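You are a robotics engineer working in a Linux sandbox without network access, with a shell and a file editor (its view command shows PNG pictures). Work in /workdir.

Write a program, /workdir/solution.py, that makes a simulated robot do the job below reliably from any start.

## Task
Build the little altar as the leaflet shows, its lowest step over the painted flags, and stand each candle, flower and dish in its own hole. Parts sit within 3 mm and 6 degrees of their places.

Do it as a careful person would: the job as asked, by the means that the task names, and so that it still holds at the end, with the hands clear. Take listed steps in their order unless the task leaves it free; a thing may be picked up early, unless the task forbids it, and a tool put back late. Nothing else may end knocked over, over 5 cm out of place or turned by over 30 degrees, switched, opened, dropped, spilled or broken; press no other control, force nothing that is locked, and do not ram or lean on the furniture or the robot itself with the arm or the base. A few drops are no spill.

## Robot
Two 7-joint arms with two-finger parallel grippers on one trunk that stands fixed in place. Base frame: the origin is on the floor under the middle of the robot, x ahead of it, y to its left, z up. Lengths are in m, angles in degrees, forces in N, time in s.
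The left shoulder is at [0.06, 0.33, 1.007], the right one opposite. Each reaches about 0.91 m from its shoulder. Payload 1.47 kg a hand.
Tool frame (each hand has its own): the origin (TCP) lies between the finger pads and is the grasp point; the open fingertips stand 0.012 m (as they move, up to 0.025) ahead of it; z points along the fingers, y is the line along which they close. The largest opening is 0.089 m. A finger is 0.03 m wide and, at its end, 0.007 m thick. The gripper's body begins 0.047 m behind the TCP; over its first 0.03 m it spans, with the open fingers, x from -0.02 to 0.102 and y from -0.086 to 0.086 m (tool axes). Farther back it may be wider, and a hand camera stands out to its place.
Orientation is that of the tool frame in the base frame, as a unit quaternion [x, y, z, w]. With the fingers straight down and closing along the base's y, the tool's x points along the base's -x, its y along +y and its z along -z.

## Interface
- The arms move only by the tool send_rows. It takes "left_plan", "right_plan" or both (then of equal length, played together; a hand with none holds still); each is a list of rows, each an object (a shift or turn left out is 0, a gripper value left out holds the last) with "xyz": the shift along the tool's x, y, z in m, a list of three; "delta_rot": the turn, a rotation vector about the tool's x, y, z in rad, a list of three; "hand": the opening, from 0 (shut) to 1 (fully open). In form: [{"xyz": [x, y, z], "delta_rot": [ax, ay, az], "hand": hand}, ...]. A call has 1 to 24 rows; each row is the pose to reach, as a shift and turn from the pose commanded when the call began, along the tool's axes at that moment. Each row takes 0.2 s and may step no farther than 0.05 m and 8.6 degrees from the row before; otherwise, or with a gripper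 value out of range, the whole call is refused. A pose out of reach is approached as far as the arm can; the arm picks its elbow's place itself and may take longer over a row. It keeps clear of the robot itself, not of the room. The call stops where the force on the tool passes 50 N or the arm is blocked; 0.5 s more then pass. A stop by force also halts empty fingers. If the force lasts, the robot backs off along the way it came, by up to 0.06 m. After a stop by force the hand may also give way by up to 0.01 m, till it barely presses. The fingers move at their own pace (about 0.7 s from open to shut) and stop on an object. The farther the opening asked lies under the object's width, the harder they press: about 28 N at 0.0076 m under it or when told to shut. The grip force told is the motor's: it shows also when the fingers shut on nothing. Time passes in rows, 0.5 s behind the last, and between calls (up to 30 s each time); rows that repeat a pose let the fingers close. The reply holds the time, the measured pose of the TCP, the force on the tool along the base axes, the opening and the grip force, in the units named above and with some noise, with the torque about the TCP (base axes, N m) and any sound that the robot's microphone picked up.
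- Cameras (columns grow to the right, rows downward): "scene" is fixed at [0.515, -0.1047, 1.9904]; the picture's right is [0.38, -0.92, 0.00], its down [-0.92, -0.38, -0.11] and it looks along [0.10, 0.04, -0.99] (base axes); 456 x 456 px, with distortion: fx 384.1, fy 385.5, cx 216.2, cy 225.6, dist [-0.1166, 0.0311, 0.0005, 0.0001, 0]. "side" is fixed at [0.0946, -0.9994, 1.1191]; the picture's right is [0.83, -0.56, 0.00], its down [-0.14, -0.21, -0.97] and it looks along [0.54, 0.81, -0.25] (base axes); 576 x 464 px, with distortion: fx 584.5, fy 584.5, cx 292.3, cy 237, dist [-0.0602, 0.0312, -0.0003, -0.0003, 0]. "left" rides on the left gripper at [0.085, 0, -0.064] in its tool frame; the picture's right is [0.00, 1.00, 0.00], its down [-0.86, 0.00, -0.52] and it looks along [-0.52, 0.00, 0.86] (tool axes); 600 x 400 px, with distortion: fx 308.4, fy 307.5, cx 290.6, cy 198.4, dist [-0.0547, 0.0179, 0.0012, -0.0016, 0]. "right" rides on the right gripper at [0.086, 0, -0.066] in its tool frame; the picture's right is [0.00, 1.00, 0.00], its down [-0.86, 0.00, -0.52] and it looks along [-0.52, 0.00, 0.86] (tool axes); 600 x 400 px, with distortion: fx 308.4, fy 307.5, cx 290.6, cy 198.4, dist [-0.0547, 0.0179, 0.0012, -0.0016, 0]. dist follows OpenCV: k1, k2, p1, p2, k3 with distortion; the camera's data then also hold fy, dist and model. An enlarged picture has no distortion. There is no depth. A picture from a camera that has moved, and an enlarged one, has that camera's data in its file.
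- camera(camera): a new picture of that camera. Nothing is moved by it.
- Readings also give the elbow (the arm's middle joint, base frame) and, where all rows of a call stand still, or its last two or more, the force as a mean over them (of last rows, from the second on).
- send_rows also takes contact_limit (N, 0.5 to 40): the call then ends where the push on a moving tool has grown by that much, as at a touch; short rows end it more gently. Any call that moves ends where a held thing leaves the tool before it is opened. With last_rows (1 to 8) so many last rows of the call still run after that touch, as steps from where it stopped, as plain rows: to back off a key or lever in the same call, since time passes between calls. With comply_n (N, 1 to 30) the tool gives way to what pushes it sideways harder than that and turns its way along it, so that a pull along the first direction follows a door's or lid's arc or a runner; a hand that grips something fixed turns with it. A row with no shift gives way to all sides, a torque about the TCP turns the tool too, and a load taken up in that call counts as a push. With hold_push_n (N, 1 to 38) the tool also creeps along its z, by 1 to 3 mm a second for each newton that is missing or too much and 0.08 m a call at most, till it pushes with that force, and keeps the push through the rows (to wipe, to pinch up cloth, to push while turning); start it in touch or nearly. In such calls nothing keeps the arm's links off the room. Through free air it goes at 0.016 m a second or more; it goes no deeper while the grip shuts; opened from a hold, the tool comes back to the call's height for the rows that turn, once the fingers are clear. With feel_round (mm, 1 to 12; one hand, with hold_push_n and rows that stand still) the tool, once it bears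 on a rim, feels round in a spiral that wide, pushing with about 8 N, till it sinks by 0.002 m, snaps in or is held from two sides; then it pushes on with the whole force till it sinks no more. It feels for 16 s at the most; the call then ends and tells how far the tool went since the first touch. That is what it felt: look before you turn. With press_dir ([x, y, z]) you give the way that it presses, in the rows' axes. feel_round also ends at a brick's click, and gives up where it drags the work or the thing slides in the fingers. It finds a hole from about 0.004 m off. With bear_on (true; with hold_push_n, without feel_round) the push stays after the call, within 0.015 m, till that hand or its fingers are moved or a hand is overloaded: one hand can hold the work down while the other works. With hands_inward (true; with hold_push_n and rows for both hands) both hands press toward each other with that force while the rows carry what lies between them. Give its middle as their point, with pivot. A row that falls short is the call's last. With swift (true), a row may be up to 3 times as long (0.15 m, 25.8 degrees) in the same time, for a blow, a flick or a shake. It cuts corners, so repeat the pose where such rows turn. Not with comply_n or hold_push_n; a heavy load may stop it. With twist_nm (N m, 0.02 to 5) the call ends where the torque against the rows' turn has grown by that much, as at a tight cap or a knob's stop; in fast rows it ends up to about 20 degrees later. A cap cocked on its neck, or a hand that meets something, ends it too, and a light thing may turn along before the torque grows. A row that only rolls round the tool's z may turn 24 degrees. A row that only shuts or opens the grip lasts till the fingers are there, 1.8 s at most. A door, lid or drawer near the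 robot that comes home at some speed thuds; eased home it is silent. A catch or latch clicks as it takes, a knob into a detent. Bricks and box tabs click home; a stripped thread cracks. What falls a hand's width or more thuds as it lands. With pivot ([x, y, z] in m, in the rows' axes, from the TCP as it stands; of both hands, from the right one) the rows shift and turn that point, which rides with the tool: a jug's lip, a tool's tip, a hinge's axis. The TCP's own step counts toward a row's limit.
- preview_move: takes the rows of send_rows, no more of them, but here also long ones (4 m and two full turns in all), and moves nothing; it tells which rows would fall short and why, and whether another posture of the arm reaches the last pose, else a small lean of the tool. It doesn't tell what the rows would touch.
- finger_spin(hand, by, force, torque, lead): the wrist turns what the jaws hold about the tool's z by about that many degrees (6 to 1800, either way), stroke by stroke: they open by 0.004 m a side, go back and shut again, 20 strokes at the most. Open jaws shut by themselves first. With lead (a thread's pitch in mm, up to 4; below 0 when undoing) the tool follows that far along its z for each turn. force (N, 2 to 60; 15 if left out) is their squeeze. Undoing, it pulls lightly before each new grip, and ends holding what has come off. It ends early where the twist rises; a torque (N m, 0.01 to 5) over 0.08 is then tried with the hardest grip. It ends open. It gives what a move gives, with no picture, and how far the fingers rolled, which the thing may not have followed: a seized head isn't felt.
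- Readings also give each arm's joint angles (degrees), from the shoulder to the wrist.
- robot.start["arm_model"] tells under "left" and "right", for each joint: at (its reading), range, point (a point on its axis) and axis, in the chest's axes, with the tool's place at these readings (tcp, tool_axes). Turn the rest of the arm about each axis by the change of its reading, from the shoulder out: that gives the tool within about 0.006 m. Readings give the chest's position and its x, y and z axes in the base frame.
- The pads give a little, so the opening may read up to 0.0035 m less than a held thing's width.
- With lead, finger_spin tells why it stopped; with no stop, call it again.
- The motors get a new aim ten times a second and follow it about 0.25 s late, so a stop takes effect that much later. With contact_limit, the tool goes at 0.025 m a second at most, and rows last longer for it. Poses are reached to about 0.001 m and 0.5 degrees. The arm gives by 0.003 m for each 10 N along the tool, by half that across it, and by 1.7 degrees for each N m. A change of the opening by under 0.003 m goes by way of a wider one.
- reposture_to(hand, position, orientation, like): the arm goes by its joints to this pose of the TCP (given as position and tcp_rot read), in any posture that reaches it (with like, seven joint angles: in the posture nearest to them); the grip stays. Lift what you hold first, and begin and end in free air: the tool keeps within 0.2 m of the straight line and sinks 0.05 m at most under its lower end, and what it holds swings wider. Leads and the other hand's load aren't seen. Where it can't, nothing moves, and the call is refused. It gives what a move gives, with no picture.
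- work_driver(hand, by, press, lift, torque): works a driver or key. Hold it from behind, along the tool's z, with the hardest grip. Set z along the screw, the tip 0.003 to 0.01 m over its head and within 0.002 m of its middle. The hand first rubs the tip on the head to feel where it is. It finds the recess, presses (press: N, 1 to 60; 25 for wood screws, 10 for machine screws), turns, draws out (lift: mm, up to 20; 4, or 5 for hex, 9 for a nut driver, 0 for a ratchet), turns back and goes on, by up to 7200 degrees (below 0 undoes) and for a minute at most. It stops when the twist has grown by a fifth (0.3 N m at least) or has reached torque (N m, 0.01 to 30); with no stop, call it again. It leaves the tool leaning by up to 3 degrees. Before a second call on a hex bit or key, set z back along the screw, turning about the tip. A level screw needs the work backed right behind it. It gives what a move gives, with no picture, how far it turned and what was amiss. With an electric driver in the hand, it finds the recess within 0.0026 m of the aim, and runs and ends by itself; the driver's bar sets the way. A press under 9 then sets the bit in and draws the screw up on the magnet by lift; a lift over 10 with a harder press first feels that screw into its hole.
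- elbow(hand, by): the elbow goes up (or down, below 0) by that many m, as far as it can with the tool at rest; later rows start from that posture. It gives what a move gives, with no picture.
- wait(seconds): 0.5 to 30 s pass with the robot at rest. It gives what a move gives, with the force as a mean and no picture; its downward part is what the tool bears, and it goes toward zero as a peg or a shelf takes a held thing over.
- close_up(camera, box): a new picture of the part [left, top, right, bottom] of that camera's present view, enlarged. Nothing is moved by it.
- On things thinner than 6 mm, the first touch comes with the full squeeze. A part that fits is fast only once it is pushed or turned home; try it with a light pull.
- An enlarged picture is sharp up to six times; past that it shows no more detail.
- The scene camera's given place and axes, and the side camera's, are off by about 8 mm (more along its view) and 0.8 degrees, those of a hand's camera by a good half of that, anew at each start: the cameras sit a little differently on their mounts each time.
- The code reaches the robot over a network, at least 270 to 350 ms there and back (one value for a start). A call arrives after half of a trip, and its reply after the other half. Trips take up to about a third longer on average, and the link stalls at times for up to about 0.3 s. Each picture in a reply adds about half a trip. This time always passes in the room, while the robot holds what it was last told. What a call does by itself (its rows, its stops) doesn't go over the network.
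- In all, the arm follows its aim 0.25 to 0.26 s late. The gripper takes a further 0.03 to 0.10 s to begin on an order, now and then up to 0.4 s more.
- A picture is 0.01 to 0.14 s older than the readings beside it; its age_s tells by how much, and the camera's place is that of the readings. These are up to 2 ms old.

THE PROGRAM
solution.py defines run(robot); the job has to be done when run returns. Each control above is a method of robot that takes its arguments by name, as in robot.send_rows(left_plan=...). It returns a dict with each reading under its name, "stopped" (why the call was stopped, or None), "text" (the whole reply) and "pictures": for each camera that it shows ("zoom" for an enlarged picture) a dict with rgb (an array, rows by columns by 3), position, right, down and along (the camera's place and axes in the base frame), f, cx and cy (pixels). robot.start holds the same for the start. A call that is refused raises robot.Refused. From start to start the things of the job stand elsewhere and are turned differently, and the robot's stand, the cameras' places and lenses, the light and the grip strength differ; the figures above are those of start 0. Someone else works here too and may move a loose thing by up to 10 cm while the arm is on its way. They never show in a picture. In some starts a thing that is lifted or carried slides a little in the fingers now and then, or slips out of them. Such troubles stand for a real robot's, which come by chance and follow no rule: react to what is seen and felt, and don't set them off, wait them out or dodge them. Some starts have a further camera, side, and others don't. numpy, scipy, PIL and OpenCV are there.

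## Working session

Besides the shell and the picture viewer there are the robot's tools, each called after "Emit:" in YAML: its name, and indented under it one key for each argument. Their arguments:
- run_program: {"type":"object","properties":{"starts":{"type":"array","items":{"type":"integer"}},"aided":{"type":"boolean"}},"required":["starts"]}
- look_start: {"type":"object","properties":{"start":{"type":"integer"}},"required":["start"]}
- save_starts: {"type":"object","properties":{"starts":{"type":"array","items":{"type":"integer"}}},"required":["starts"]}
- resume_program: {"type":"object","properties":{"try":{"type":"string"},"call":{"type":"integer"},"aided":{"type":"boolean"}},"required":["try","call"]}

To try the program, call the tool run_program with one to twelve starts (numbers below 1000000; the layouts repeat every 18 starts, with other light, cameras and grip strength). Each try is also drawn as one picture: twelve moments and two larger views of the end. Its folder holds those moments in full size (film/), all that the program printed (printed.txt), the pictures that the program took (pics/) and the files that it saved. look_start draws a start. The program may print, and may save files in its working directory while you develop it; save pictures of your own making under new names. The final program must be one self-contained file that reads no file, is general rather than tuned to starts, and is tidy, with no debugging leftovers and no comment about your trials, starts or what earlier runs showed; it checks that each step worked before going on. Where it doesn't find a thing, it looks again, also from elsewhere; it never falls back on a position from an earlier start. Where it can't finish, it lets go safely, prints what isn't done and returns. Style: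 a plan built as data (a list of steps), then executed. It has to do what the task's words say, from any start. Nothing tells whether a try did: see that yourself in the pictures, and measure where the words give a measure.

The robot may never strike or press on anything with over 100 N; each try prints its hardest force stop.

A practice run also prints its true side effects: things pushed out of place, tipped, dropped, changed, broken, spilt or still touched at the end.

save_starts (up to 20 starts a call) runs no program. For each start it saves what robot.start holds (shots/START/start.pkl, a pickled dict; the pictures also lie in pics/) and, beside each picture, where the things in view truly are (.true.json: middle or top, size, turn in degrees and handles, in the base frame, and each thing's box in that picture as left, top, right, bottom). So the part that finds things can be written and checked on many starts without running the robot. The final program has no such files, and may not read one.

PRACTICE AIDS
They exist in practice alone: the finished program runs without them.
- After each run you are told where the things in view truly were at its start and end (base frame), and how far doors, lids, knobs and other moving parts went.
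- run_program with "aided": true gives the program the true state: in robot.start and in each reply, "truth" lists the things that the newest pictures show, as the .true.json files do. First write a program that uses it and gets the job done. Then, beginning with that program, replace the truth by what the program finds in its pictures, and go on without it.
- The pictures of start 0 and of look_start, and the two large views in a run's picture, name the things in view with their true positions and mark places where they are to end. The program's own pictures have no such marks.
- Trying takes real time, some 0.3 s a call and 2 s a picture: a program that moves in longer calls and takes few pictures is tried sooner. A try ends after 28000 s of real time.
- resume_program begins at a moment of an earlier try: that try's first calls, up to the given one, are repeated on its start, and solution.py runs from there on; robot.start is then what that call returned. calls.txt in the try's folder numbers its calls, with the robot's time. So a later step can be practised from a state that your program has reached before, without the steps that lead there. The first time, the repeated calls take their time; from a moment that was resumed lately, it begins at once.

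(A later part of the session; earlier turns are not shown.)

Emit:
run_program:
  starts: [231,232,233,234,235,236,237,238,239,240,241,242]
  aided: true

```text
start 231: the program ran to its end; ended at 440 s after 208 calls; force stops 0; side effects: none; picture: runs/025_start231/film.png
truly, at the start (base frame, m): altar base middle [0.789, -0.062, 0.751], turned -70.0 degrees; stepped side middle [0.845, -0.272, 0.8], turned -90.0 degrees; stepped side middle [0.845, -0.328, 0.8], turned -90.0 degrees; altar step middle [0.741, 0.161, 0.756], turned 1.0 degrees; altar step middle [0.74, 0.393, 0.754], turned -1.0 degrees; altar step middle [0.758, 0.268, 0.756], turned 0.0 degrees; wooden cross middle [0.695, -0.32, 0.799], turned -90.0 degrees; arch post middle [0.645, -0.27, 0.791], turned -90.0 degrees; potted marigold middle [0.695, -0.27, 0.772], turned -90.0 degrees; altar candle middle [0.645, -0.32, 0.773], turned -90.0 degrees; altar candle middle [0.595, -0.32, 0.773], turned -90.0 degrees; gourd bowl middle [0.585, 0.071, 0.753], turned -76.0 degrees; arch post middle [0.645, -0.37, 0.791], turned -90.0 degrees; potted marigold middle [0.695, -0.37, 0.772], turned -90.0 degrees; altar candle middle [0.595, -0.27, 0.773], turned -90.0 degrees; altar candle middle [0.595, -0.37, 0.773], turned -90.0 degrees
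truly, at the end (base frame, m): altar base middle [0.626, -0.069, 0.751], turned -91.0 degrees; stepped side middle [0.627, 0.03, 0.802], turned -90.0 degrees; stepped side middle [0.625, -0.17, 0.802], turned -90.0 degrees; altar step middle [0.741, 0.161, 0.756], turned 1.0 degrees; altar step middle [0.74, 0.393, 0.754], turned -1.0 degrees; altar step middle [0.758, 0.268, 0.756], turned 0.0 degrees; wooden cross middle [0.695, -0.32, 0.799], turned -90.0 degrees; arch post middle [0.645, -0.27, 0.791], turned -90.0 degrees; potted marigold middle [0.695, -0.27, 0.772], turned -90.0 degrees; altar candle middle [0.645, -0.32, 0.773], turned -90.0 degrees; altar candle middle [0.595, -0.32, 0.773], turned -90.0 degrees; gourd bowl middle [0.556, 0.122, 0.753], turned -80.0 degrees; arch post middle [0.645, -0.37, 0.791], turned -90.0 degrees; potted marigold middle [0.695, -0.37, 0.772], turned -90.0 degrees; altar candle middle [0.595, -0.27, 0.773], turned -90.0 degrees; altar candle middle [0.595, -0.37, 0.773], turned -90.0 degrees
Trouble in the step mount: the wood side slipped out of the fingers
Trouble in the step draw_base: the cream bowl isn't where it was
The altar is built.

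start 232: the program ran to its end; ended at 930 s after 354 calls; force stops 0; side effects: none; picture: runs/025_start232/film.png
truly, at the start (base frame, m): altar base middle [0.807, -0.025, 0.751], turned -93.0 degrees; stepped side middle [0.845, -0.272, 0.8], turned -90.0 degrees; stepped side middle [0.845, -0.328, 0.8], turned -90.0 degrees; altar step middle [0.722, 0.175, 0.756], turned 0.0 degrees; altar step middle [0.773, 0.373, 0.756], turned -1.0 degrees; altar step middle [0.737, 0.285, 0.756], turned -2.0 degrees; wooden cross middle [0.695, -0.32, 0.799], turned -90.0 degrees; arch post middle [0.645, -0.27, 0.791], turned -90.0 degrees; potted marigold middle [0.695, -0.27, 0.772], turned -90.0 degrees; altar candle middle [0.645, -0.32, 0.773], turned -90.0 degrees; altar candle middle [0.595, -0.32, 0.773], turned -90.0 degrees; gourd bowl middle [0.598, 0.091, 0.753], turned -119.0 degrees; arch post middle [0.645, -0.37, 0.791], turned -90.0 degrees; potted marigold middle [0.695, -0.37, 0.772], turned -90.0 degrees; altar candle middle [0.595, -0.27, 0.773], turned -90.0 degrees; altar candle middle [0.595, -0.37, 0.773], turned -90.0 degrees
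truly, at the end (base frame, m): altar base middle [0.626, -0.023, 0.751], turned -91.0 degrees; stepped side middle [0.831, -0.166, 0.744], turned 10.0 degrees; stepped side middle [0.625, -0.123, 0.802], turned -91.0 degrees; altar step middle [0.722, 0.175, 0.756], turned 0.0 degrees; altar step middle [0.773, 0.373, 0.756], turned -1.0 degrees; altar step middle [0.737, 0.285, 0.756], turned -2.0 degrees; wooden cross middle [0.695, -0.32, 0.799], turned -90.0 degrees; arch post middle [0.645, -0.27, 0.791], turned -90.0 degrees; potted marigold middle [0.695, -0.27, 0.772], turned -90.0 degrees; altar candle middle [0.645, -0.32, 0.773], turned -90.0 degrees; altar candle middle [0.595, -0.32, 0.773], turned -90.0 degrees; gourd bowl middle [0.568, 0.376, 0.753], turned -89.0 degrees; arch post middle [0.645, -0.37, 0.791], turned -90.0 degrees; potted marigold middle [0.695, -0.37, 0.772], turned -90.0 degrees; altar candle middle [0.595, -0.27, 0.773], turned -90.0 degrees; altar candle middle [0.595, -0.37, 0.773], turned -90.0 degrees
Trouble in the step mount: the wood side slipped out of the fingers
Trouble in the step mount: the wood side couldn't be lifted from where it lay
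Trouble in the step mount: the wood side couldn't be lifted from where it lay
Trouble in the step mount: the wood side couldn't be lifted from where it lay
Trouble in the step mount: the wood side couldn't be lifted from where it lay
Trouble in the step mount: the fingers shut to 0 mm on the wood side
Trouble in the step mount: the fingers shut to 0 mm on the wood side
Trouble in the step mount: the wood side slipped out of the fingers
Trouble in the step mount: the wood side slipped out of the fingers
Stopped, because the wood side slipped out of the fingers. Not done:
   mount wood side at (0, 100, 22)

start 233: the program ran to its end; ended at 673 s after 276 calls; force stops 0; side effects: none; picture: runs/025_start233/film.png
truly, at the start (base frame, m): altar base middle [0.791, -0.053, 0.751], turned -115.0 degrees; stepped side middle [0.845, -0.272, 0.8], turned -90.0 degrees; stepped side middle [0.845, -0.328, 0.8], turned -90.0 degrees; altar step middle [0.701, 0.171, 0.756], turned 2.0 degrees; altar step middle [0.722, 0.371, 0.756], turned -1.0 degrees; altar step middle [0.701, 0.258, 0.756], turned 1.0 degrees; wooden cross middle [0.695, -0.32, 0.799], turned -90.0 degrees; arch post middle [0.645, -0.27, 0.791], turned -90.0 degrees; potted marigold middle [0.695, -0.27, 0.772], turned -90.0 degrees; altar candle middle [0.645, -0.32, 0.773], turned -90.0 degrees; altar candle middle [0.595, -0.32, 0.773], turned -90.0 degrees; gourd bowl middle [0.59, 0.083, 0.753], turned -86.0 degrees; arch post middle [0.645, -0.37, 0.791], turned -90.0 degrees; potted marigold middle [0.695, -0.37, 0.772], turned -90.0 degrees; altar candle middle [0.595, -0.27, 0.773], turned -90.0 degrees; altar candle middle [0.595, -0.37, 0.773], turned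 -90.0 degrees
truly, at the end (base frame, m): altar base middle [0.629, -0.061, 0.751], turned -91.0 degrees; stepped side middle [0.626, -0.16, 0.802], turned -91.0 degrees; stepped side middle [0.631, 0.039, 0.802], turned -91.0 degrees; altar step middle [0.701, 0.171, 0.756], turned 2.0 degrees; altar step middle [0.722, 0.371, 0.756], turned -1.0 degrees; altar step middle [0.701, 0.258, 0.756], turned 1.0 degrees; wooden cross middle [0.695, -0.32, 0.799], turned -90.0 degrees; arch post middle [0.645, -0.27, 0.791], turned -90.0 degrees; potted marigold middle [0.695, -0.27, 0.772], turned -91.0 degrees; altar candle middle [0.645, -0.32, 0.773], turned -90.0 degrees; altar candle middle [0.595, -0.32, 0.773], turned -90.0 degrees; gourd bowl middle [0.568, 0.471, 0.753], turned -42.0 degrees; arch post middle [0.645, -0.37, 0.791], turned -90.0 degrees; potted marigold middle [0.695, -0.37, 0.772], turned -90.0 degrees; altar candle middle [0.595, -0.27, 0.773], turned -90.0 degrees; altar candle middle [0.595, -0.37, 0.773], turned -90.0 degrees
Trouble in the step mount: the wood side slipped out of the fingers
Trouble in the step mount: the wood side slipped out of the fingers
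Trouble in the step mount: the wood side slipped out of the fingers
The altar is built.

start 234: the program ran to its end; ended at 482 s after 226 calls; force stops 0; side effects: none; picture: runs/025_start234/film.png
truly, at the start (base frame, m): altar base middle [0.764, -0.029, 0.751], turned -91.0 degrees; stepped side middle [0.845, -0.272, 0.8], turned -90.0 degrees; stepped side middle [0.845, -0.328, 0.8], turned -90.0 degrees; altar step middle [0.723, 0.167, 0.756], turned 0.0 degrees; altar step middle [0.741, 0.369, 0.756], turned 5.0 degrees; altar step middle [0.776, 0.261, 0.756], turned 2.0 degrees; wooden cross middle [0.695, -0.32, 0.799], turned -90.0 degrees; arch post middle [0.645, -0.27, 0.791], turned -90.0 degrees; potted marigold middle [0.695, -0.27, 0.772], turned -90.0 degrees; altar candle middle [0.645, -0.32, 0.773], turned -90.0 degrees; altar candle middle [0.595, -0.32, 0.773], turned -90.0 degrees; gourd bowl middle [0.592, 0.076, 0.753], turned -71.0 degrees; arch post middle [0.645, -0.37, 0.791], turned -90.0 degrees; potted marigold middle [0.695, -0.37, 0.772], turned -90.0 degrees; altar candle middle [0.595, -0.27, 0.773], turned -90.0 degrees; altar candle middle [0.595, -0.37, 0.773], turned -90.0 degrees
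truly, at the end (base frame, m): altar base middle [0.627, -0.06, 0.751], turned -91.0 degrees; stepped side middle [0.628, 0.04, 0.802], turned -91.0 degrees; stepped side middle [0.625, -0.16, 0.802], turned -91.0 degrees; altar step middle [0.723, 0.167, 0.756], turned 0.0 degrees; altar step middle [0.741, 0.369, 0.756], turned 5.0 degrees; altar step middle [0.776, 0.261, 0.756], turned 2.0 degrees; wooden cross middle [0.695, -0.32, 0.799], turned -90.0 degrees; arch post middle [0.645, -0.27, 0.791], turned -90.0 degrees; potted marigold middle [0.695, -0.27, 0.772], turned -90.0 degrees; altar candle middle [0.645, -0.32, 0.773], turned -90.0 degrees; altar candle middle [0.595, -0.32, 0.773], turned -90.0 degrees; gourd bowl middle [0.656, 0.461, 0.753], turned -29.0 degrees; arch post middle [0.645, -0.37, 0.791], turned -90.0 degrees; potted marigold middle [0.695, -0.37, 0.772], turned -90.0 degrees; altar candle middle [0.595, -0.27, 0.773], turned -90.0 degrees; altar candle middle [0.595, -0.37, 0.773], turned -90.0 degrees
Trouble in the step draw_base: the cream bowl isn't where it was
Trouble in the step mount: the wood side slipped out of the fingers
The altar is built.

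start 235: the program ran to its end; ended at 518 s after 228 calls; force stops 0; side effects: none; picture: runs/025_start235/film.png
truly, at the start (base frame, m): altar base middle [0.795, -0.028, 0.751], turned -90.0 degrees; stepped side middle [0.845, -0.272, 0.8], turned -90.0 degrees; stepped side middle [0.845, -0.328, 0.8], turned -90.0 degrees; altar step middle [0.74, 0.163, 0.756], turned 1.0 degrees; altar step middle [0.74, 0.347, 0.756], turned 0.0 degrees; altar step middle [0.72, 0.257, 0.756], turned 5.0 degrees; wooden cross middle [0.695, -0.32, 0.799], turned -90.0 degrees; arch post middle [0.645, -0.27, 0.791], turned -90.0 degrees; potted marigold middle [0.695, -0.27, 0.772], turned -90.0 degrees; altar candle middle [0.645, -0.32, 0.773], turned -90.0 degrees; altar candle middle [0.595, -0.32, 0.773], turned -90.0 degrees; gourd bowl middle [0.597, 0.074, 0.753], turned -109.0 degrees; arch post middle [0.645, -0.37, 0.791], turned -90.0 degrees; potted marigold middle [0.695, -0.37, 0.772], turned -90.0 degrees; altar candle middle [0.595, -0.27, 0.773], turned -90.0 degrees; altar candle middle [0.595, -0.37, 0.773], turned -90.0 degrees
truly, at the end (base frame, m): altar base middle [0.627, -0.06, 0.751], turned -91.0 degrees; stepped side middle [0.626, -0.16, 0.802], turned -91.0 degrees; stepped side middle [0.628, 0.04, 0.802], turned -91.0 degrees; altar step middle [0.74, 0.163, 0.756], turned 1.0 degrees; altar step middle [0.74, 0.347, 0.756], turned 0.0 degrees; altar step middle [0.72, 0.257, 0.756], turned 5.0 degrees; wooden cross middle [0.695, -0.32, 0.799], turned -90.0 degrees; arch post middle [0.645, -0.27, 0.791], turned -90.0 degrees; potted marigold middle [0.695, -0.27, 0.772], turned -90.0 degrees;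 altar candle middle [0.645, -0.32, 0.773], turned -90.0 degrees; altar candle middle [0.595, -0.32, 0.773], turned -90.0 degrees; gourd bowl middle [0.569, 0.436, 0.753], turned -70.0 degrees; arch post middle [0.645, -0.37, 0.791], turned -90.0 degrees; potted marigold middle [0.695, -0.37, 0.772], turned -90.0 degrees; altar candle middle [0.595, -0.27, 0.773], turned -90.0 degrees; altar candle middle [0.595, -0.37, 0.773], turned -90.0 degrees
Trouble in the step mount: the wood side slipped out of the fingers
The altar is built.

start 236: the program ran to its end; ended at 639 s after 244 calls; force stops 0; side effects: none; picture: runs/025_start236/film.png
truly, at the start (base frame, m): altar base middle [0.796, -0.053, 0.751], turned -103.0 degrees; stepped side middle [0.845, -0.272, 0.8], turned -90.0 degrees; stepped side middle [0.845, -0.328, 0.8], turned -90.0 degrees; altar step middle [0.742, 0.174, 0.756], turned -3.0 degrees; altar step middle [0.683, 0.344, 0.754], turned 2.0 degrees; altar step middle [0.779, 0.26, 0.756], turned 1.0 degrees; wooden cross middle [0.695, -0.32, 0.799], turned -90.0 degrees; arch post middle [0.645, -0.27, 0.791], turned -90.0 degrees; potted marigold middle [0.695, -0.27, 0.772], turned -90.0 degrees; altar candle middle [0.645, -0.32, 0.773], turned -90.0 degrees; altar candle middle [0.595, -0.32, 0.773], turned -90.0 degrees; gourd bowl middle [0.562, 0.067, 0.753], turned -83.0 degrees; arch post middle [0.645, -0.37, 0.791], turned -90.0 degrees; potted marigold middle [0.695, -0.37, 0.772], turned -90.0 degrees; altar candle middle [0.595, -0.27, 0.773], turned -90.0 degrees; altar candle middle [0.595, -0.37, 0.773], turned -90.0 degrees
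truly, at the end (base frame, m): altar base middle [0.629, -0.07, 0.751], turned -91.0 degrees; stepped side middle [0.628, -0.17, 0.802], turned -91.0 degrees; stepped side middle [0.824, -0.162, 0.744], turned -47.0 degrees; altar step middle [0.742, 0.174, 0.756], turned -3.0 degrees; altar step middle [0.683, 0.344, 0.754], turned 2.0 degrees; altar step middle [0.779, 0.26, 0.756], turned 1.0 degrees; wooden cross middle [0.695, -0.32, 0.799], turned -90.0 degrees; arch post middle [0.645, -0.27, 0.791], turned -90.0 degrees; potted marigold middle [0.695, -0.27, 0.772], turned -90.0 degrees; altar candle middle [0.645, -0.32, 0.773], turned -90.0 degrees; altar candle middle [0.595, -0.32, 0.773], turned -90.0 degrees; gourd bowl middle [0.569, 0.436, 0.753], turned -48.0 degrees; arch post middle [0.645, -0.37, 0.791], turned -90.0 degrees; potted marigold middle [0.695, -0.37, 0.772], turned -90.0 degrees; altar candle middle [0.595, -0.27, 0.773], turned -90.0 degrees; altar candle middle [0.595, -0.37, 0.773], turned -90.0 degrees
Trouble in the step mount: the wood side slipped out of the fingers
Trouble in the step mount: the wood side couldn't be lifted from where it lay
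Trouble in the step mount: the wood side couldn't be lifted from where it lay
Trouble in the step mount: the wood side couldn't be lifted from where it lay
Trouble in the step mount: the wood side couldn't be lifted from where it lay
Trouble in the step mount: the wood side couldn't be lifted from where it lay
Stopped, because the wood side couldn't be lifted from where it lay. Not done:
   mount wood side at (0, 100, 22)

start 237: the program ran to its end; ended at 839 s after 364 calls; force stops 0; side effects: altar side1 on the floor; picture: runs/025_start237/film.png
truly, at the start (base frame, m): altar base middle [0.79, -0.061, 0.751], turned -92.0 degrees; stepped side middle [0.845, -0.272, 0.8], turned -90.0 degrees; stepped side middle [0.845, -0.328, 0.8], turned -90.0 degrees; altar step middle [0.737, 0.144, 0.756], turned -1.0 degrees; altar step middle [0.703, 0.343, 0.756], turned 1.0 degrees; altar step middle [0.706, 0.246, 0.756], turned 1.0 degrees; wooden cross middle [0.695, -0.32, 0.799], turned -90.0 degrees; arch post middle [0.645, -0.27, 0.791], turned -90.0 degrees; potted marigold middle [0.695, -0.27, 0.772], turned -90.0 degrees; altar candle middle [0.645, -0.32, 0.773], turned -90.0 degrees; altar candle middle [0.595, -0.32, 0.773], turned -90.0 degrees; gourd bowl middle [0.64, 0.061, 0.753], turned -90.0 degrees; arch post middle [0.645, -0.37, 0.791], turned -90.0 degrees; potted marigold middle [0.695, -0.37, 0.772], turned -90.0 degrees; altar candle middle [0.595, -0.27, 0.773], turned -90.0 degrees; altar candle middle [0.595, -0.37, 0.773], turned -90.0 degrees
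truly, at the end (base frame, m): altar base middle [0.629, -0.079, 0.751], turned -91.0 degrees; stepped side middle [0.404, -0.015, 0.004], turned 115.0 degrees; stepped side middle [0.627, -0.179, 0.802], turned -91.0 degrees; altar step middle [0.737, 0.144, 0.756], turned -1.0 degrees; altar step middle [0.703, 0.343, 0.756], turned 1.0 degrees; altar step middle [0.706, 0.246, 0.756], turned 1.0 degrees; wooden cross middle [0.695, -0.32, 0.799], turned -90.0 degrees; arch post middle [0.645, -0.27, 0.791], turned -90.0 degrees; potted marigold middle [0.695, -0.27, 0.772], turned -90.0 degrees; altar candle middle [0.645, -0.32, 0.773], turned -90.0 degrees; altar candle middle [0.595, -0.32, 0.773], turned -90.0 degrees; gourd bowl middle [0.57, 0.485, 0.753], turned -43.0 degrees; arch post middle [0.645, -0.37, 0.791], turned -90.0 degrees; potted marigold middle [0.695, -0.37, 0.772], turned -90.0 degrees; altar candle middle [0.595, -0.27, 0.773], turned -90.0 degrees; altar candle middle [0.595, -0.37, 0.773], turned -90.0 degrees
Trouble in the step draw_base: the cream bowl isn't where it was
Trouble in the step mount: the wood side slipped out of the fingers
Trouble in the step mount: the wood side couldn't be lifted from where it lay
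Trouble in the step mount: the wood side slipped out of the fingers
Trouble in the step mount: the right hand was stopped: stopped in row 1 (right hand): the held thing left the tool; the commanded pose is now the measured one
Trouble in the step mount: the wood side isn't to be seen
Trouble in the step mount: the wood side isn't to be seen
Stopped, because the wood side isn't to be seen. Not done:
   mount wood side at (0, 100, 22)

start 238: the program ran to its end; ended at 1075 s after 429 calls; force stops 0; side effects: none; picture: runs/025_start238/film.png
truly, at the start (base frame, m): altar base middle [0.756, -0.061, 0.751], turned -86.0 degrees; stepped side middle [0.845, -0.272, 0.8], turned -90.0 degrees; stepped side middle [0.845, -0.328, 0.8], turned -90.0 degrees; altar step middle [0.7, 0.156, 0.756], turned -1.0 degrees; altar step middle [0.74, 0.347, 0.756], turned 0.0 degrees; altar step middle [0.723, 0.254, 0.756], turned 3.0 degrees; wooden cross middle [0.695, -0.32, 0.799], turned -90.0 degrees; arch post middle [0.645, -0.27, 0.791], turned -90.0 degrees; potted marigold middle [0.695, -0.27, 0.772], turned -90.0 degrees; altar candle middle [0.645, -0.32, 0.773], turned -90.0 degrees; altar candle middle [0.595, -0.32, 0.773], turned -90.0 degrees; gourd bowl middle [0.558, 0.063, 0.753], turned -84.0 degrees; arch post middle [0.645, -0.37, 0.791], turned -90.0 degrees; potted marigold middle [0.695, -0.37, 0.772], turned -90.0 degrees; altar candle middle [0.595, -0.27, 0.773], turned -90.0 degrees; altar candle middle [0.595, -0.37, 0.773], turned -90.0 degrees
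truly, at the end (base frame, m): altar base middle [0.626, -0.065, 0.751], turned -91.0 degrees; stepped side middle [0.639, 0.037, 0.766], turned -54.0 degrees; stepped side middle [0.625, -0.165, 0.802], turned -91.0 degrees; altar step middle [0.7, 0.156, 0.756], turned -1.0 degrees; altar step middle [0.74, 0.347, 0.756], turned 0.0 degrees; altar step middle [0.723, 0.254, 0.756], turned 3.0 degrees; wooden cross middle [0.695, -0.32, 0.799], turned -90.0 degrees; arch post middle [0.645, -0.27, 0.791], turned -90.0 degrees; potted marigold middle [0.695, -0.27, 0.772], turned -90.0 degrees; altar candle middle [0.645, -0.32, 0.773], turned -90.0 degrees; altar candle middle [0.595, -0.32, 0.773], turned -90.0 degrees; gourd bowl middle [0.57, 0.437, 0.753], turned -39.0 degrees; arch post middle [0.645, -0.37, 0.791], turned -90.0 degrees; potted marigold middle [0.695, -0.37, 0.772], turned -90.0 degrees; altar candle middle [0.595, -0.27, 0.773], turned -90.0 degrees; altar candle middle [0.595, -0.37, 0.773], turned -90.0 degrees
Trouble in the step mount: the wood side slipped out of the fingers
Trouble in the step mount: the wood side isn't to be seen
Trouble in the step mount: the wood side isn't to be seen
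Trouble in the step mount: the wood side isn't to be seen
Trouble in the step mount: the wood side isn't to be seen
Trouble in the step mount: the wood side isn't to be seen
Stopped, because the wood side isn't to be seen. Not done:
   mount wood side at (0, 100, 22)

start 239: the program ran to its end; ended at 455 s after 202 calls; force stops 0; side effects: none; picture: runs/025_start239/film.png
truly, at the start (base frame, m): altar base middle [0.775, -0.053, 0.751], turned -78.0 degrees; stepped side middle [0.845, -0.272, 0.8], turned -90.0 degrees; stepped side middle [0.845, -0.328, 0.8], turned -90.0 degrees; altar step middle [0.758, 0.167, 0.756], turned 4.0 degrees; altar step middle [0.76, 0.393, 0.754], turned -4.0 degrees; altar step middle [0.72, 0.299, 0.756], turned -1.0 degrees; wooden cross middle [0.695, -0.32, 0.799], turned -90.0 degrees; arch post middle [0.645, -0.27, 0.791], turned -90.0 degrees; potted marigold middle [0.695, -0.27, 0.772], turned -90.0 degrees; altar candle middle [0.645, -0.32, 0.773], turned -90.0 degrees; altar candle middle [0.595, -0.32, 0.773], turned -90.0 degrees; gourd bowl middle [0.602, 0.009, 0.753], turned -79.0 degrees; arch post middle [0.645, -0.37, 0.791], turned -90.0 degrees; potted marigold middle [0.695, -0.37, 0.772], turned -90.0 degrees; altar candle middle [0.595, -0.27, 0.773], turned -90.0 degrees; altar candle middle [0.595, -0.37, 0.773], turned -90.0 degrees
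truly, at the end (base frame, m): altar base middle [0.626, -0.062, 0.751], turned -90.0 degrees; stepped side middle [0.627, 0.038, 0.802], turned -90.0 degrees; stepped side middle [0.626, -0.162, 0.802], turned -90.0 degrees; altar step middle [0.758, 0.167, 0.756], turned 4.0 degrees; altar step middle [0.76, 0.393, 0.754], turned -4.0 degrees; altar step middle [0.72, 0.299, 0.756], turned -1.0 degrees; wooden cross middle [0.695, -0.32, 0.799], turned -90.0 degrees; arch post middle [0.645, -0.27, 0.791], turned -90.0 degrees; potted marigold middle [0.695, -0.27, 0.772], turned -90.0 degrees; altar candle middle [0.645, -0.32, 0.773], turned -90.0 degrees; altar candle middle [0.595, -0.32, 0.773], turned -90.0 degrees; gourd bowl middle [0.572, -0.463, 0.753], turned -124.0 degrees; arch post middle [0.645, -0.37, 0.791], turned -90.0 degrees; potted marigold middle [0.695, -0.37, 0.772], turned -90.0 degrees; altar candle middle [0.595, -0.27, 0.773], turned -90.0 degrees; altar candle middle [0.595, -0.37, 0.773], turned -90.0 degrees
Trouble in the step mount: the wood side slipped out of the fingers
The altar is built.

start 240: the program ran to its end; ended at 427 s after 192 calls; force stops 0; side effects: none; picture: runs/025_start240/film.png
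truly, at the start (base frame, m): altar base middle [0.796, -0.059, 0.751], turned -74.0 degrees; stepped side middle [0.845, -0.272, 0.8], turned -90.0 degrees; stepped side middle [0.845, -0.328, 0.8], turned -90.0 degrees; altar step middle [0.755, 0.159, 0.756], turned 0.0 degrees; altar step middle [0.74, 0.347, 0.756], turned 0.0 degrees; altar step middle [0.778, 0.248, 0.756], turned -4.0 degrees; wooden cross middle [0.695, -0.32, 0.799], turned -90.0 degrees; arch post middle [0.645, -0.27, 0.791], turned -90.0 degrees; potted marigold middle [0.695, -0.27, 0.772], turned -90.0 degrees; altar candle middle [0.645, -0.32, 0.773], turned -90.0 degrees; altar candle middle [0.595, -0.32, 0.773], turned -90.0 degrees; gourd bowl middle [0.593, 0.06, 0.753], turned -71.0 degrees; arch post middle [0.645, -0.37, 0.791], turned -90.0 degrees; potted marigold middle [0.695, -0.37, 0.772], turned -90.0 degrees; altar candle middle [0.595, -0.27, 0.773], turned -90.0 degrees; altar candle middle [0.595, -0.37, 0.773], turned -90.0 degrees
truly, at the end (base frame, m): altar base middle [0.627, -0.061, 0.751], turned -91.0 degrees; stepped side middle [0.625, -0.161, 0.802], turned -91.0 degrees; stepped side middle [0.629, 0.039, 0.802], turned -91.0 degrees; altar step middle [0.755, 0.159, 0.756], turned 0.0 degrees; altar step middle [0.74, 0.347, 0.756], turned 0.0 degrees; altar step middle [0.778, 0.248, 0.756], turned -4.0 degrees; wooden cross middle [0.695, -0.32, 0.799], turned -90.0 degrees; arch post middle [0.645, -0.27, 0.791], turned -90.0 degrees; potted marigold middle [0.695, -0.27, 0.772], turned -90.0 degrees; altar candle middle [0.645, -0.32, 0.773], turned -90.0 degrees; altar candle middle [0.595, -0.32, 0.773], turned -90.0 degrees; gourd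 bowl middle [0.568, 0.231, 0.753], turned -53.0 degrees; arch post middle [0.645, -0.37, 0.791], turned -90.0 degrees; potted marigold middle [0.695, -0.37, 0.772], turned -90.0 degrees; altar candle middle [0.595, -0.27, 0.773], turned -90.0 degrees; altar candle middle [0.595, -0.37, 0.773], turned -90.0 degrees
Trouble in the step draw_base: the red pot isn't where it was
The altar is built.

start 241: the program ran to its end; ended at 658 s after 289 calls; force stops 0; side effects: none; picture: runs/025_start241/film.png
truly, at the start (base frame, m): altar base middle [0.745, -0.062, 0.751], turned -92.0 degrees; stepped side middle [0.845, -0.272, 0.8], turned -90.0 degrees; stepped side middle [0.845, -0.328, 0.8], turned -90.0 degrees; altar step middle [0.744, 0.166, 0.756], turned 5.0 degrees; altar step middle [0.705, 0.368, 0.756], turned -1.0 degrees; altar step middle [0.755, 0.258, 0.756], turned 0.0 degrees; wooden cross middle [0.695, -0.32, 0.799], turned -90.0 degrees; arch post middle [0.645, -0.27, 0.791], turned -90.0 degrees; potted marigold middle [0.695, -0.27, 0.772], turned -90.0 degrees; altar candle middle [0.645, -0.32, 0.773], turned -90.0 degrees; altar candle middle [0.595, -0.32, 0.773], turned -90.0 degrees; gourd bowl middle [0.574, 0.074, 0.753], turned -88.0 degrees; arch post middle [0.645, -0.37, 0.791], turned -90.0 degrees; potted marigold middle [0.695, -0.37, 0.772], turned -90.0 degrees; altar candle middle [0.595, -0.27, 0.773], turned -90.0 degrees; altar candle middle [0.595, -0.37, 0.773], turned -90.0 degrees
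truly, at the end (base frame, m): altar base middle [0.627, -0.041, 0.751], turned -91.0 degrees; stepped side middle [0.626, -0.141, 0.802], turned -91.0 degrees; stepped side middle [0.628, 0.059, 0.802], turned -91.0 degrees; altar step middle [0.744, 0.166, 0.756], turned 5.0 degrees; altar step middle [0.705, 0.368, 0.756], turned -1.0 degrees; altar step middle [0.755, 0.258, 0.756], turned 0.0 degrees; wooden cross middle [0.695, -0.32, 0.799], turned -90.0 degrees; arch post middle [0.645, -0.27, 0.791], turned -90.0 degrees; potted marigold middle [0.695, -0.27, 0.772], turned -90.0 degrees; altar candle middle [0.645, -0.32, 0.773], turned -90.0 degrees; altar candle middle [0.595, -0.32, 0.773], turned -90.0 degrees; gourd bowl middle [0.578, 0.461, 0.753], turned -43.0 degrees; arch post middle [0.645, -0.37, 0.791], turned -90.0 degrees; potted marigold middle [0.695, -0.37, 0.772], turned -90.0 degrees; altar candle middle [0.595, -0.27, 0.773], turned -90.0 degrees; altar candle middle [0.595, -0.37, 0.773], turned -90.0 degrees
Trouble in the step mount: the wood side slipped out of the fingers
Trouble in the step mount: the wood side slipped out of the fingers
Trouble in the step mount: the right hand was stopped: stopped in row 1 (right hand): the held thing left the tool; the commanded pose is now the measured one
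Trouble in the step mount: the wood side slipped out of the fingers
Trouble in the step mount: the right hand was stopped: stopped in row 1 (right hand): the held thing left the tool; the commanded pose is now the measured one
The altar is built.

start 242: the program ran to its end; ended at 442 s after 204 calls; force stops 0; side effects: none; picture: runs/025_start242/film.png
truly, at the start (base frame, m): altar base middle [0.742, -0.051, 0.751], turned -92.0 degrees; stepped side middle [0.845, -0.272, 0.8], turned -90.0 degrees; stepped side middle [0.845, -0.328, 0.8], turned -90.0 degrees; altar step middle [0.719, 0.174, 0.756], turned 2.0 degrees; altar step middle [0.758, 0.364, 0.756], turned -1.0 degrees; altar step middle [0.686, 0.281, 0.756], turned 1.0 degrees; wooden cross middle [0.695, -0.32, 0.799], turned -90.0 degrees; arch post middle [0.645, -0.27, 0.791], turned -90.0 degrees; potted marigold middle [0.695, -0.27, 0.772], turned -90.0 degrees; altar candle middle [0.645, -0.32, 0.773], turned -90.0 degrees; altar candle middle [0.595, -0.32, 0.773], turned -90.0 degrees; gourd bowl middle [0.576, 0.095, 0.753], turned -76.0 degrees; arch post middle [0.645, -0.37, 0.791], turned -90.0 degrees; potted marigold middle [0.695, -0.37, 0.772], turned -90.0 degrees; altar candle middle [0.595, -0.27, 0.773], turned -90.0 degrees; altar candle middle [0.595, -0.37, 0.773], turned -90.0 degrees
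truly, at the end (base frame, m): altar base middle [0.626, -0.049, 0.751], turned -91.0 degrees; stepped side middle [0.628, 0.051, 0.802], turned -91.0 degrees; stepped side middle [0.624, -0.149, 0.802], turned -91.0 degrees; altar step middle [0.719, 0.174, 0.756], turned 2.0 degrees; altar step middle [0.758, 0.364, 0.756], turned -1.0 degrees; altar step middle [0.686, 0.281, 0.756], turned 1.0 degrees; wooden cross middle [0.695, -0.32, 0.799], turned -90.0 degrees; arch post middle [0.645, -0.27, 0.791], turned -90.0 degrees; potted marigold middle [0.695, -0.27, 0.772], turned -90.0 degrees; altar candle middle [0.645, -0.32, 0.773], turned -90.0 degrees; altar candle middle [0.595, -0.32, 0.773], turned -90.0 degrees; gourd bowl middle [0.571, 0.434, 0.753], turned -44.0 degrees; arch post middle [0.645, -0.37, 0.791], turned -90.0 degrees; potted marigold middle [0.695, -0.37, 0.772], turned -90.0 degrees; altar candle middle [0.595, -0.27, 0.773], turned -90.0 degrees; altar candle middle [0.595, -0.37, 0.773], turned -90.0 degrees
Trouble in the step mount: the wood side slipped out of the fingers
The altar is built.
```

```bash
cd /workdir && cp final_024.py solution.py; for s in 232 233 237 241; do echo "== $s"; sed -n '/DROP/,$p' runs/025_start$s/log.txt | grep -E "DROP|TROUBLE|park s|slid|take side|grip |TEXT|gap" | cut -c1-210; done
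```

```text
== 232
[56 p16 139s c41] DROP 0 2 8 [ 0.833 -0.187  0.874]
[57 p16 141s c41] TROUBLE the wood side slipped out of the fingers 
[72 p20 174s c80] slide side right <0.866 -0.200 0.792 yaw15 lean31 sp23 q[  7  29 -11]> [-0.025  0.     0.   ]
[78 p21 220s c80] slid (0.3 0.8 0.1|0.1 0.1 0.1) (-22.7 -1.5 -0.6|-0.0 -0.7 -0.0) [2.4, -2.5, 6.5] None
[79 p21 222s c80] TROUBLE the wood side couldn't be lifted from where it lay 
[94 p25 255s c101] slide side right <0.847 -0.199 0.792 yaw15 lean24 sp20 q[ 4 38 -9]> [-0.025  0.     0.   ]
[99 p26 289s c101] slid (-0.0 0.2 -0.2|-0.0 -0.1 0.0) (-22.2 -1.0 -0.6|0.1 -0.7 -0.1) [2.3, -1.9, 6.8] None
[100 p26 291s c101] TROUBLE the wood side couldn't be lifted from where it lay 
[115 p30 323s c102] take side right 2.7 <0.853 -0.329 0.822 yaw-0 lean30 sp45 q[ 0 27  0]> <0.811 -0.126 0.824 yaw-3 lean30 sp53 q[-20  29  35]>
[125 p33 343s c103] grip 0.0081 [-0.8, -0.4, 0.0] (-0.0 -0.2 -0.3|-0.1 -0.1 0.3)
[135 p35 368s c103] gap (-0.2 0.3 0.5|0.0 -0.0 -0.0) [0.5, -1.1, 1.5] stopped in row 19 (right hand): the force on the tool changed by as much as was asked; the commanded pose now lies on the row's line, as far
[150 p40 392s c104] grip 0.0439 [-0.3, -0.4, 2.0] (-0.4 0.1 1.7|-0.0 0.0 -0.2)
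[155 p40 405s c104] gap (-0.2 0.6 2.6|0.1 0.1 0.1) [0.7, 0.1, 0.1] stopped in row 8 (left hand): the force on the tool changed by as much as was asked; the commanded pose now lies on the row's line, as far alon
[156 p40 406s c104] gap (-0.1 0.5 2.6|0.3 -0.0 0.1) [-0.9, -0.3, 0.0] stopped in row 4 (left hand): the force on the tool changed by as much as was asked; the commanded pose now lies on the row's line, as far a
[168 p43 427s c107] grip 0.0433 [0.7, -0.9, -0.2] (-0.8 0.1 -0.0|-0.1 0.1 0.0)
[173 p43 444s c107] gap (0.5 0.9 1.1|0.1 -0.1 0.1) [0.0, -0.5, 0.1] stopped in row 8 (right hand): the force on the tool changed by as much as was asked; the commanded pose now lies on the row's line, as far al
[185 p46 463s c108] grip 0.0437 [0.3, -0.2, 0.1] (1.7 1.3 0.7|0.1 0.3 0.1)
[190 p46 478s c108] gap (1.1 -0.7 -0.6|0.1 0.2 -0.2) [0.5, 0.5, 0.0] stopped in row 12 (left hand): the force on the tool changed by as much as was asked; the commanded pose now lies on the row's line, as far a
[192 p46 482s c108] take side right 3.1 <0.810 -0.126 0.824 yaw-3 lean20 sp22 q[-9 47 25]> <0.632 -0.125 0.824 yaw0 lean20 sp189 q[-18  23  37]>
[203 p49 501s c108] grip 0.0081 [0.5, -1.0, -0.5] (1.5 1.6 0.2|-0.2 0.2 0.1)
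[214 p51 527s c129] slide side right <0.821 -0.199 0.792 yaw-15 lean31 sp54 q[-29  28  50]> [0.025 0.025 0.   ]
[220 p52 563s c129] TROUBLE the wood side couldn't be lifted from where it lay 
[236 p56 599s c166] slide side right <0.784 -0.198 0.778 yaw30 lean31 sp90 q[ 33  18 -51]> [0.075 0.025 0.   ]
[242 p57 647s c167] slid (0.9 0.4 -1.5|0.1 -0.1 -0.0) (75.9 24.7 0.1|0.0 -0.4 -0.1) [-1.7, -0.8, 6.2] None
[243 p57 650s c167] TROUBLE the wood side couldn't be lifted from where it lay 
[259 p61 684s c177] park side [ 0.59  -0.042  0.766] 32.95774647887325
[259 p61 684s c177] take side right 9.1 <0.765 -0.197 0.768 yaw-1 lean12 sp55 q[-4 43 16]> <0.533 -0.067 0.790 yaw33 lean12 sp233 q[ 2 22 -6]>
[269 p64 712s c177] grip 0.0 [-0.3, 0.0, 7.9] (1.4 -0.9 6.7|0.2 -0.4 -0.2)
[270 p64 714s c177] TROUBLE the fingers shut to 0 mm on the wood side 
[285 p68 744s c187] park side [ 0.59  -0.042  0.766] 32.95774647887325
[285 p68 744s c187] take side right 9.9 <0.771 -0.190 0.768 yaw-2 lean12 sp47 q[-4 44 17]> <0.533 -0.067 0.790 yaw33 lean12 sp233 q[ 2 22 -6]>
[295 p71 772s c187] grip 0.0 [-1.0, 1.0, 2.6] (1.3 1.6 6.7|-0.4 -0.2 -0.1)
[296 p71 774s c187] TROUBLE the fingers shut to 0 mm on the wood side 
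[312 p75 810s c198] park side [ 0.59  -0.042  0.766] 32.95774647887325
[312 p75 810s c198] take side right 12.8 <0.778 -0.187 0.768 yaw-4 lean12 sp40 q[-5 46 19]> <0.533 -0.067 0.790 yaw33 lean12 sp233 q[ 2 22 -6]>
[322 p78 839s c198] grip 0.056 [-0.1, 0.3, 0.3] (-0.2 0.2 -0.0|0.2 0.0 -0.1)
[324 p78 843s c198] TROUBLE the wood side slipped out of the fingers 
[339 p82 871s c227] park side [ 0.59  -0.042  0.766] 32.95774647887325
[339 p82 871s c227] take side right 9.4 <0.773 -0.192 0.768 yaw-3 lean12 sp46 q[-5 45 17]> <0.533 -0.067 0.790 yaw33 lean12 sp233 q[ 2 22 -6]>
[349 p85 918s c227] grip 0.0552 [-0.4, 0.1, 2.0] (-0.4 0.3 0.6|0.1 -0.1 -0.1)
[351 p85 922s c228] TROUBLE the wood side slipped out of the fingers 
== 233
[156 p37 340s c49] DROP 1 9 20 [ 0.73  -0.126  0.973]
[157 p37 342s c49] TROUBLE the wood side slipped out of the fingers 
[172 p41 376s c89] park side [0.595 0.045 0.765] -43.098591549295776
[172 p41 376s c89] take side right 9.3 <0.751 -0.241 0.786 yaw69 lean6 sp32 q[  7  62 -67]> <0.544 0.080 0.789 yaw-43 lean12 sp93 q[-15  52  96]>
[183 p44 426s c89] grip 0.0561 [0.1, 0.6, 1.9] (1.0 1.2 0.6|-0.0 -0.2 0.2)
[185 p44 432s c89] TROUBLE the wood side slipped out of the fingers 
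[199 p48 463s c120] park side [ 0.652 -0.084  0.765] -180.0
[199 p48 463s c121] take side right 13.1 <0.847 -0.178 0.774 yaw-22 lean37 sp16 q[-44  42  65]> <0.592 -0.012 0.788 yaw90 lean36 sp148 q[  56   41 -112]>
[209 p51 511s c121] grip 0.0601 [-0.5, 0.1, -0.3] (1.1 -1.1 0.5|-0.1 -0.3 0.1)
[210 p51 514s c121] TROUBLE the wood side slipped out of the fingers 
[225 p55 547s c138] park side [ 0.652 -0.084  0.765] -180.0
[225 p55 547s c138] take side right 13.6 <0.848 -0.180 0.776 yaw-23 lean39 sp16 q[-46  42  67]> <0.592 -0.012 0.790 yaw90 lean36 sp148 q[  56   41 -112]>
[235 p58 582s c139] grip 0.0601 [0.0, 0.8, -0.6] (-0.2 2.4 -0.4|0.2 -0.2 0.1)
[240 p58 599s c139] gap (-0.9 -0.7 2.9|0.1 0.2 -0.1) [0.5, -0.2, 0.2] stopped in row 15 (right hand): the force on the tool changed by as much as was asked; the commanded pose now lies on the row's line, as far
[241 p58 601s c139] gap (0.6 0.1 2.2|-0.0 0.3 -0.2) [-0.2, -0.9, 0.3] stopped in row 5 (right hand): the force on the tool changed by as much as was asked; the commanded pose now lies on the row's line, as far 
[243 p58 604s c139] take side left 10.0 <0.592 0.000 0.788 yaw-90 lean36 sp144 q[  56   40 -111]> <0.691 0.062 0.846 yaw89 lean-54 sp74 q[63 64 62]>
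[248 p59 616s c140] take side left 10.0 <0.591 0.003 0.788 yaw-89 lean36 sp146 q[  57   40 -111]> <0.691 0.062 0.846 yaw89 lean-54 sp74 q[63 64 62]>
[258 p62 630s c140] grip 0.0601 [0.6, -0.9, 0.3] (-1.4 -0.7 1.7|0.2 0.2 -0.1)
[269 p64 659s c141] gap (0.1 0.9 0.8|-0.3 0.1 0.1) [-0.4, -0.3, 0.0] stopped in row 18 (left hand): the force on the tool changed by as much as was asked; the commanded pose now lies on the row's line, as far a
== 237
[179 p44 383s c56] DROP 1 2 18 [ 0.835 -0.246  0.942]
[180 p44 385s c56] TROUBLE the wood side slipped out of the fingers 
[196 p48 420s c99] slide side right <0.863 -0.194 0.778 yaw30 lean45 sp30 q[ 50  18 -79]> [0.025 0.075 0.   ]
[202 p49 467s c100] slid (-0.0 0.2 -2.1|0.1 0.1 -0.1) (26.5 73.0 -0.4|-0.0 -0.5 -0.2) [-1.0, -2.4, 7.3] None
[203 p49 470s c100] TROUBLE the wood side couldn't be lifted from where it lay 
[216 p53 490s c114] park side [0.608 0.007 0.766] 93.80281690140845
[216 p53 490s c115] take side right 6.8 <0.797 -0.126 0.768 yaw-10 lean25 sp45 q[-20  33  42]> <0.602 -0.058 0.790 yaw94 lean25 sp143 q[  37   42 -101]>
[226 p56 520s c115] grip 0.0562 [0.2, -0.8, 1.9] (3.1 -0.5 0.6|0.2 0.0 -0.1)
[231 p56 535s c115] gap (1.4 -0.7 1.7|0.0 -0.4 0.1) [-1.2, 0.7, 0.3] stopped in row 15 (right hand): the force on the tool changed by as much as was asked; the commanded pose now lies on the row's line, as far 
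[232 p56 537s c115] gap (1.0 -1.0 1.8|-0.4 -0.1 0.1) [-0.6, -0.6, 1.9] stopped in row 5 (right hand): the force on the tool changed by as much as was asked; the commanded pose now lies on the row's line, as far
[234 p56 540s c115] take side right 9.6 <0.520 0.061 0.789 yaw4 lean36 sp185 q[-72  23 112]> <0.690 -0.004 0.847 yaw-91 lean-54 sp72 q[66 58 65]>
[237 p57 546s c116] take side right 9.8 <0.518 0.056 0.789 yaw4 lean36 sp189 q[-74  22 114]> <0.690 -0.004 0.847 yaw-91 lean-54 sp72 q[66 58 65]>
[249 p60 568s c116] grip 0.0601 [0.4, -0.6, -0.4] (-0.7 0.9 1.0|-0.2 -0.2 0.0)
[251 p60 573s c116] TROUBLE the wood side slipped out of the fingers 
[252 p60 574s c116] TROUBLE the right hand was stopped: stopped in row 1 (right hand): the held thing left the tool; the commanded pose is now the measured one 
[310 p77 696s c168] TROUBLE the wood side isn't to be seen 
[364 p94 839s c208] TROUBLE the wood side isn't to be seen 
== 241
[56 p16 140s c42] DROP 0 9 14 [ 0.763 -0.201  0.919]
[57 p16 142s c42] TROUBLE the wood side slipped out of the fingers 
[71 p20 172s c67] park side [ 0.7   -0.058  0.767] 17.74647887323945
[71 p20 172s c67] take side right 14.3 <0.718 -0.211 0.788 yaw-6 lean0 sp55 q[ 0 58 17]> <0.641 -0.067 0.788 yaw18 lean0 sp86 q[ 0 53  7]>
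[81 p23 215s c67] grip 0.0561 [0.5, 0.1, 0.2] (-0.3 -0.6 0.8|0.0 0.2 -0.1)
[86 p23 229s c67] gap (0.1 0.1 1.0|-0.1 -0.4 0.1) [0.9, 0.0, 0.4] stopped in row 16 (right hand): the force on the tool changed by as much as was asked; the commanded pose now lies on the row's line, as far alo
[88 p23 232s c67] take side right 3.3 <0.853 -0.271 0.823 yaw0 lean20 sp9 q[-2 51  6]> <0.748 -0.161 0.825 yaw-2 lean20 sp92 q[-11  33  25]>
[98 p26 247s c68] grip 0.0079 [0.6, -1.7, -0.2] (-0.9 0.0 -1.0|-0.2 -0.1 -0.1)
[100 p26 252s c68] TROUBLE the wood side slipped out of the fingers 
[101 p26 253s c68] TROUBLE the right hand was stopped: stopped in row 1 (right hand): the held thing left the tool; the commanded pose is now the measured one 
[116 p30 280s c69] take side right 4.4 <0.856 -0.271 0.822 yaw-0 lean30 sp39 q[-7 29 10]> <0.748 -0.161 0.825 yaw-2 lean30 sp120 q[-27  18  41]>
[126 p33 301s c70] grip 0.0081 [0.4, 0.3, 0.1] (-0.4 -0.1 0.4|0.1 0.1 0.1)
[128 p33 305s c70] TROUBLE the wood side slipped out of the fingers 
[129 p33 306s c70] TROUBLE the right hand was stopped: stopped in row 1 (right hand): the held thing left the tool; the commanded pose is now the measured one 
[144 p37 337s c71] take side right 3.2 <0.852 -0.271 0.822 yaw0 lean20 sp10 q[-2 50  6]> <0.748 -0.161 0.825 yaw-2 lean20 sp92 q[-11  33  25]>
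[154 p40 354s c72] grip 0.008 [-0.3, -2.2, 0.0] (-0.6 0.4 0.3|-0.0 0.2 0.0)
[164 p42 375s c72] gap (0.5 0.5 15.5|-0.4 -0.0 -0.1) [-0.2, 0.9, -0.3] stopped in row 10 (right hand): the force on the tool changed by as much as was asked; the commanded pose now lies on the row's line, as fa
[165 p42 379s c72] gap (0.7 -0.0 0.4|-0.0 -0.1 -0.2) [-1.1, -0.5, 0.7] stopped in row 13 (right hand): the force on the tool changed by as much as was asked; the commanded pose now lies on the row's line, as fa
[180 p47 403s c74] grip 0.0432 [-0.5, 0.6, -0.4] (1.3 -0.4 -0.2|0.2 -0.3 -0.2)
[185 p47 416s c74] gap (-1.0 0.3 -0.1|-0.0 0.1 0.1) [0.6, 0.8, 0.7] stopped in row 9 (left hand): the force on the tool changed by as much as was asked; the commanded pose now lies on the row's line, as far alo
[197 p50 436s c76] grip 0.0437 [0.3, 0.1, -0.9] (-0.2 -0.0 0.4|-0.0 0.0 0.2)
[202 p50 451s c76] gap (-1.0 -0.4 0.4|0.1 0.0 0.1) [0.2, -1.2, 0.1] stopped in row 11 (right hand): the force on the tool changed by as much as was asked; the commanded pose now lies on the row's line, as far a
[215 p53 474s c78] grip 0.0433 [0.0, 0.1, 0.1] (0.6 0.4 -0.3|0.3 -0.0 -0.1)
[220 p53 491s c78] gap (-1.0 -0.8 -1.3|0.0 0.0 0.1) [-0.2, -0.3, 1.0] stopped in row 12 (right hand): the force on the tool changed by as much as was asked; the commanded pose now lies on the row's line, as far
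[222 p53 495s c78] take side right 0.3 <0.748 -0.161 0.824 yaw-2 lean10 sp55 q[-4 51 19]> <0.632 -0.140 0.825 yaw0 lean10 sp159 q[-5 37 23]>
[233 p56 514s c78] grip 0.008 [0.0, -0.1, 1.0] (-0.3 -0.4 1.8|-0.0 0.0 0.1)
[244 p58 538s c108] park side [ 0.658 -0.047  0.766] 48.16901408450707
[244 p58 538s c109] take side left 7.2 <0.611 0.054 0.787 yaw-70 lean-0 sp108 q[  0  50 -44]> <0.640 0.050 0.786 yaw-42 lean0 sp81 q[  0  54 -16]>
[254 p61 583s c109] grip 0.0599 [-1.0, 0.4, 0.6] (-0.0 -0.6 -0.3|-0.2 -0.1 -0.1)
[259 p61 596s c109] gap (-0.1 0.1 0.4|-0.1 0.0 0.2) [-1.0, 0.0, 0.6] stopped in row 16 (left hand): the force on the tool changed by as much as was asked; the commanded pose now lies on the row's line, as far a
[261 p61 599s c110] take side right 8.0 <0.634 0.055 0.789 yaw-42 lean45 sp47 q[-51  65 115]> <0.688 0.036 0.848 yaw-90 lean-45 sp59 q[55 54 77]>
[272 p64 618s c110] grip 0.0602 [-0.3, -0.5, -0.7] (0.1 0.2 1.1|0.3 -0.1 -0.1)
[282 p66 644s c111] gap (-0.7 0.4 1.1|0.1 -0.3 0.1) [-0.1, 0.8, 1.1] stopped in row 18 (right hand): the force on the tool changed by as much as was asked; the commanded pose now lies on the row's line, as far 
```

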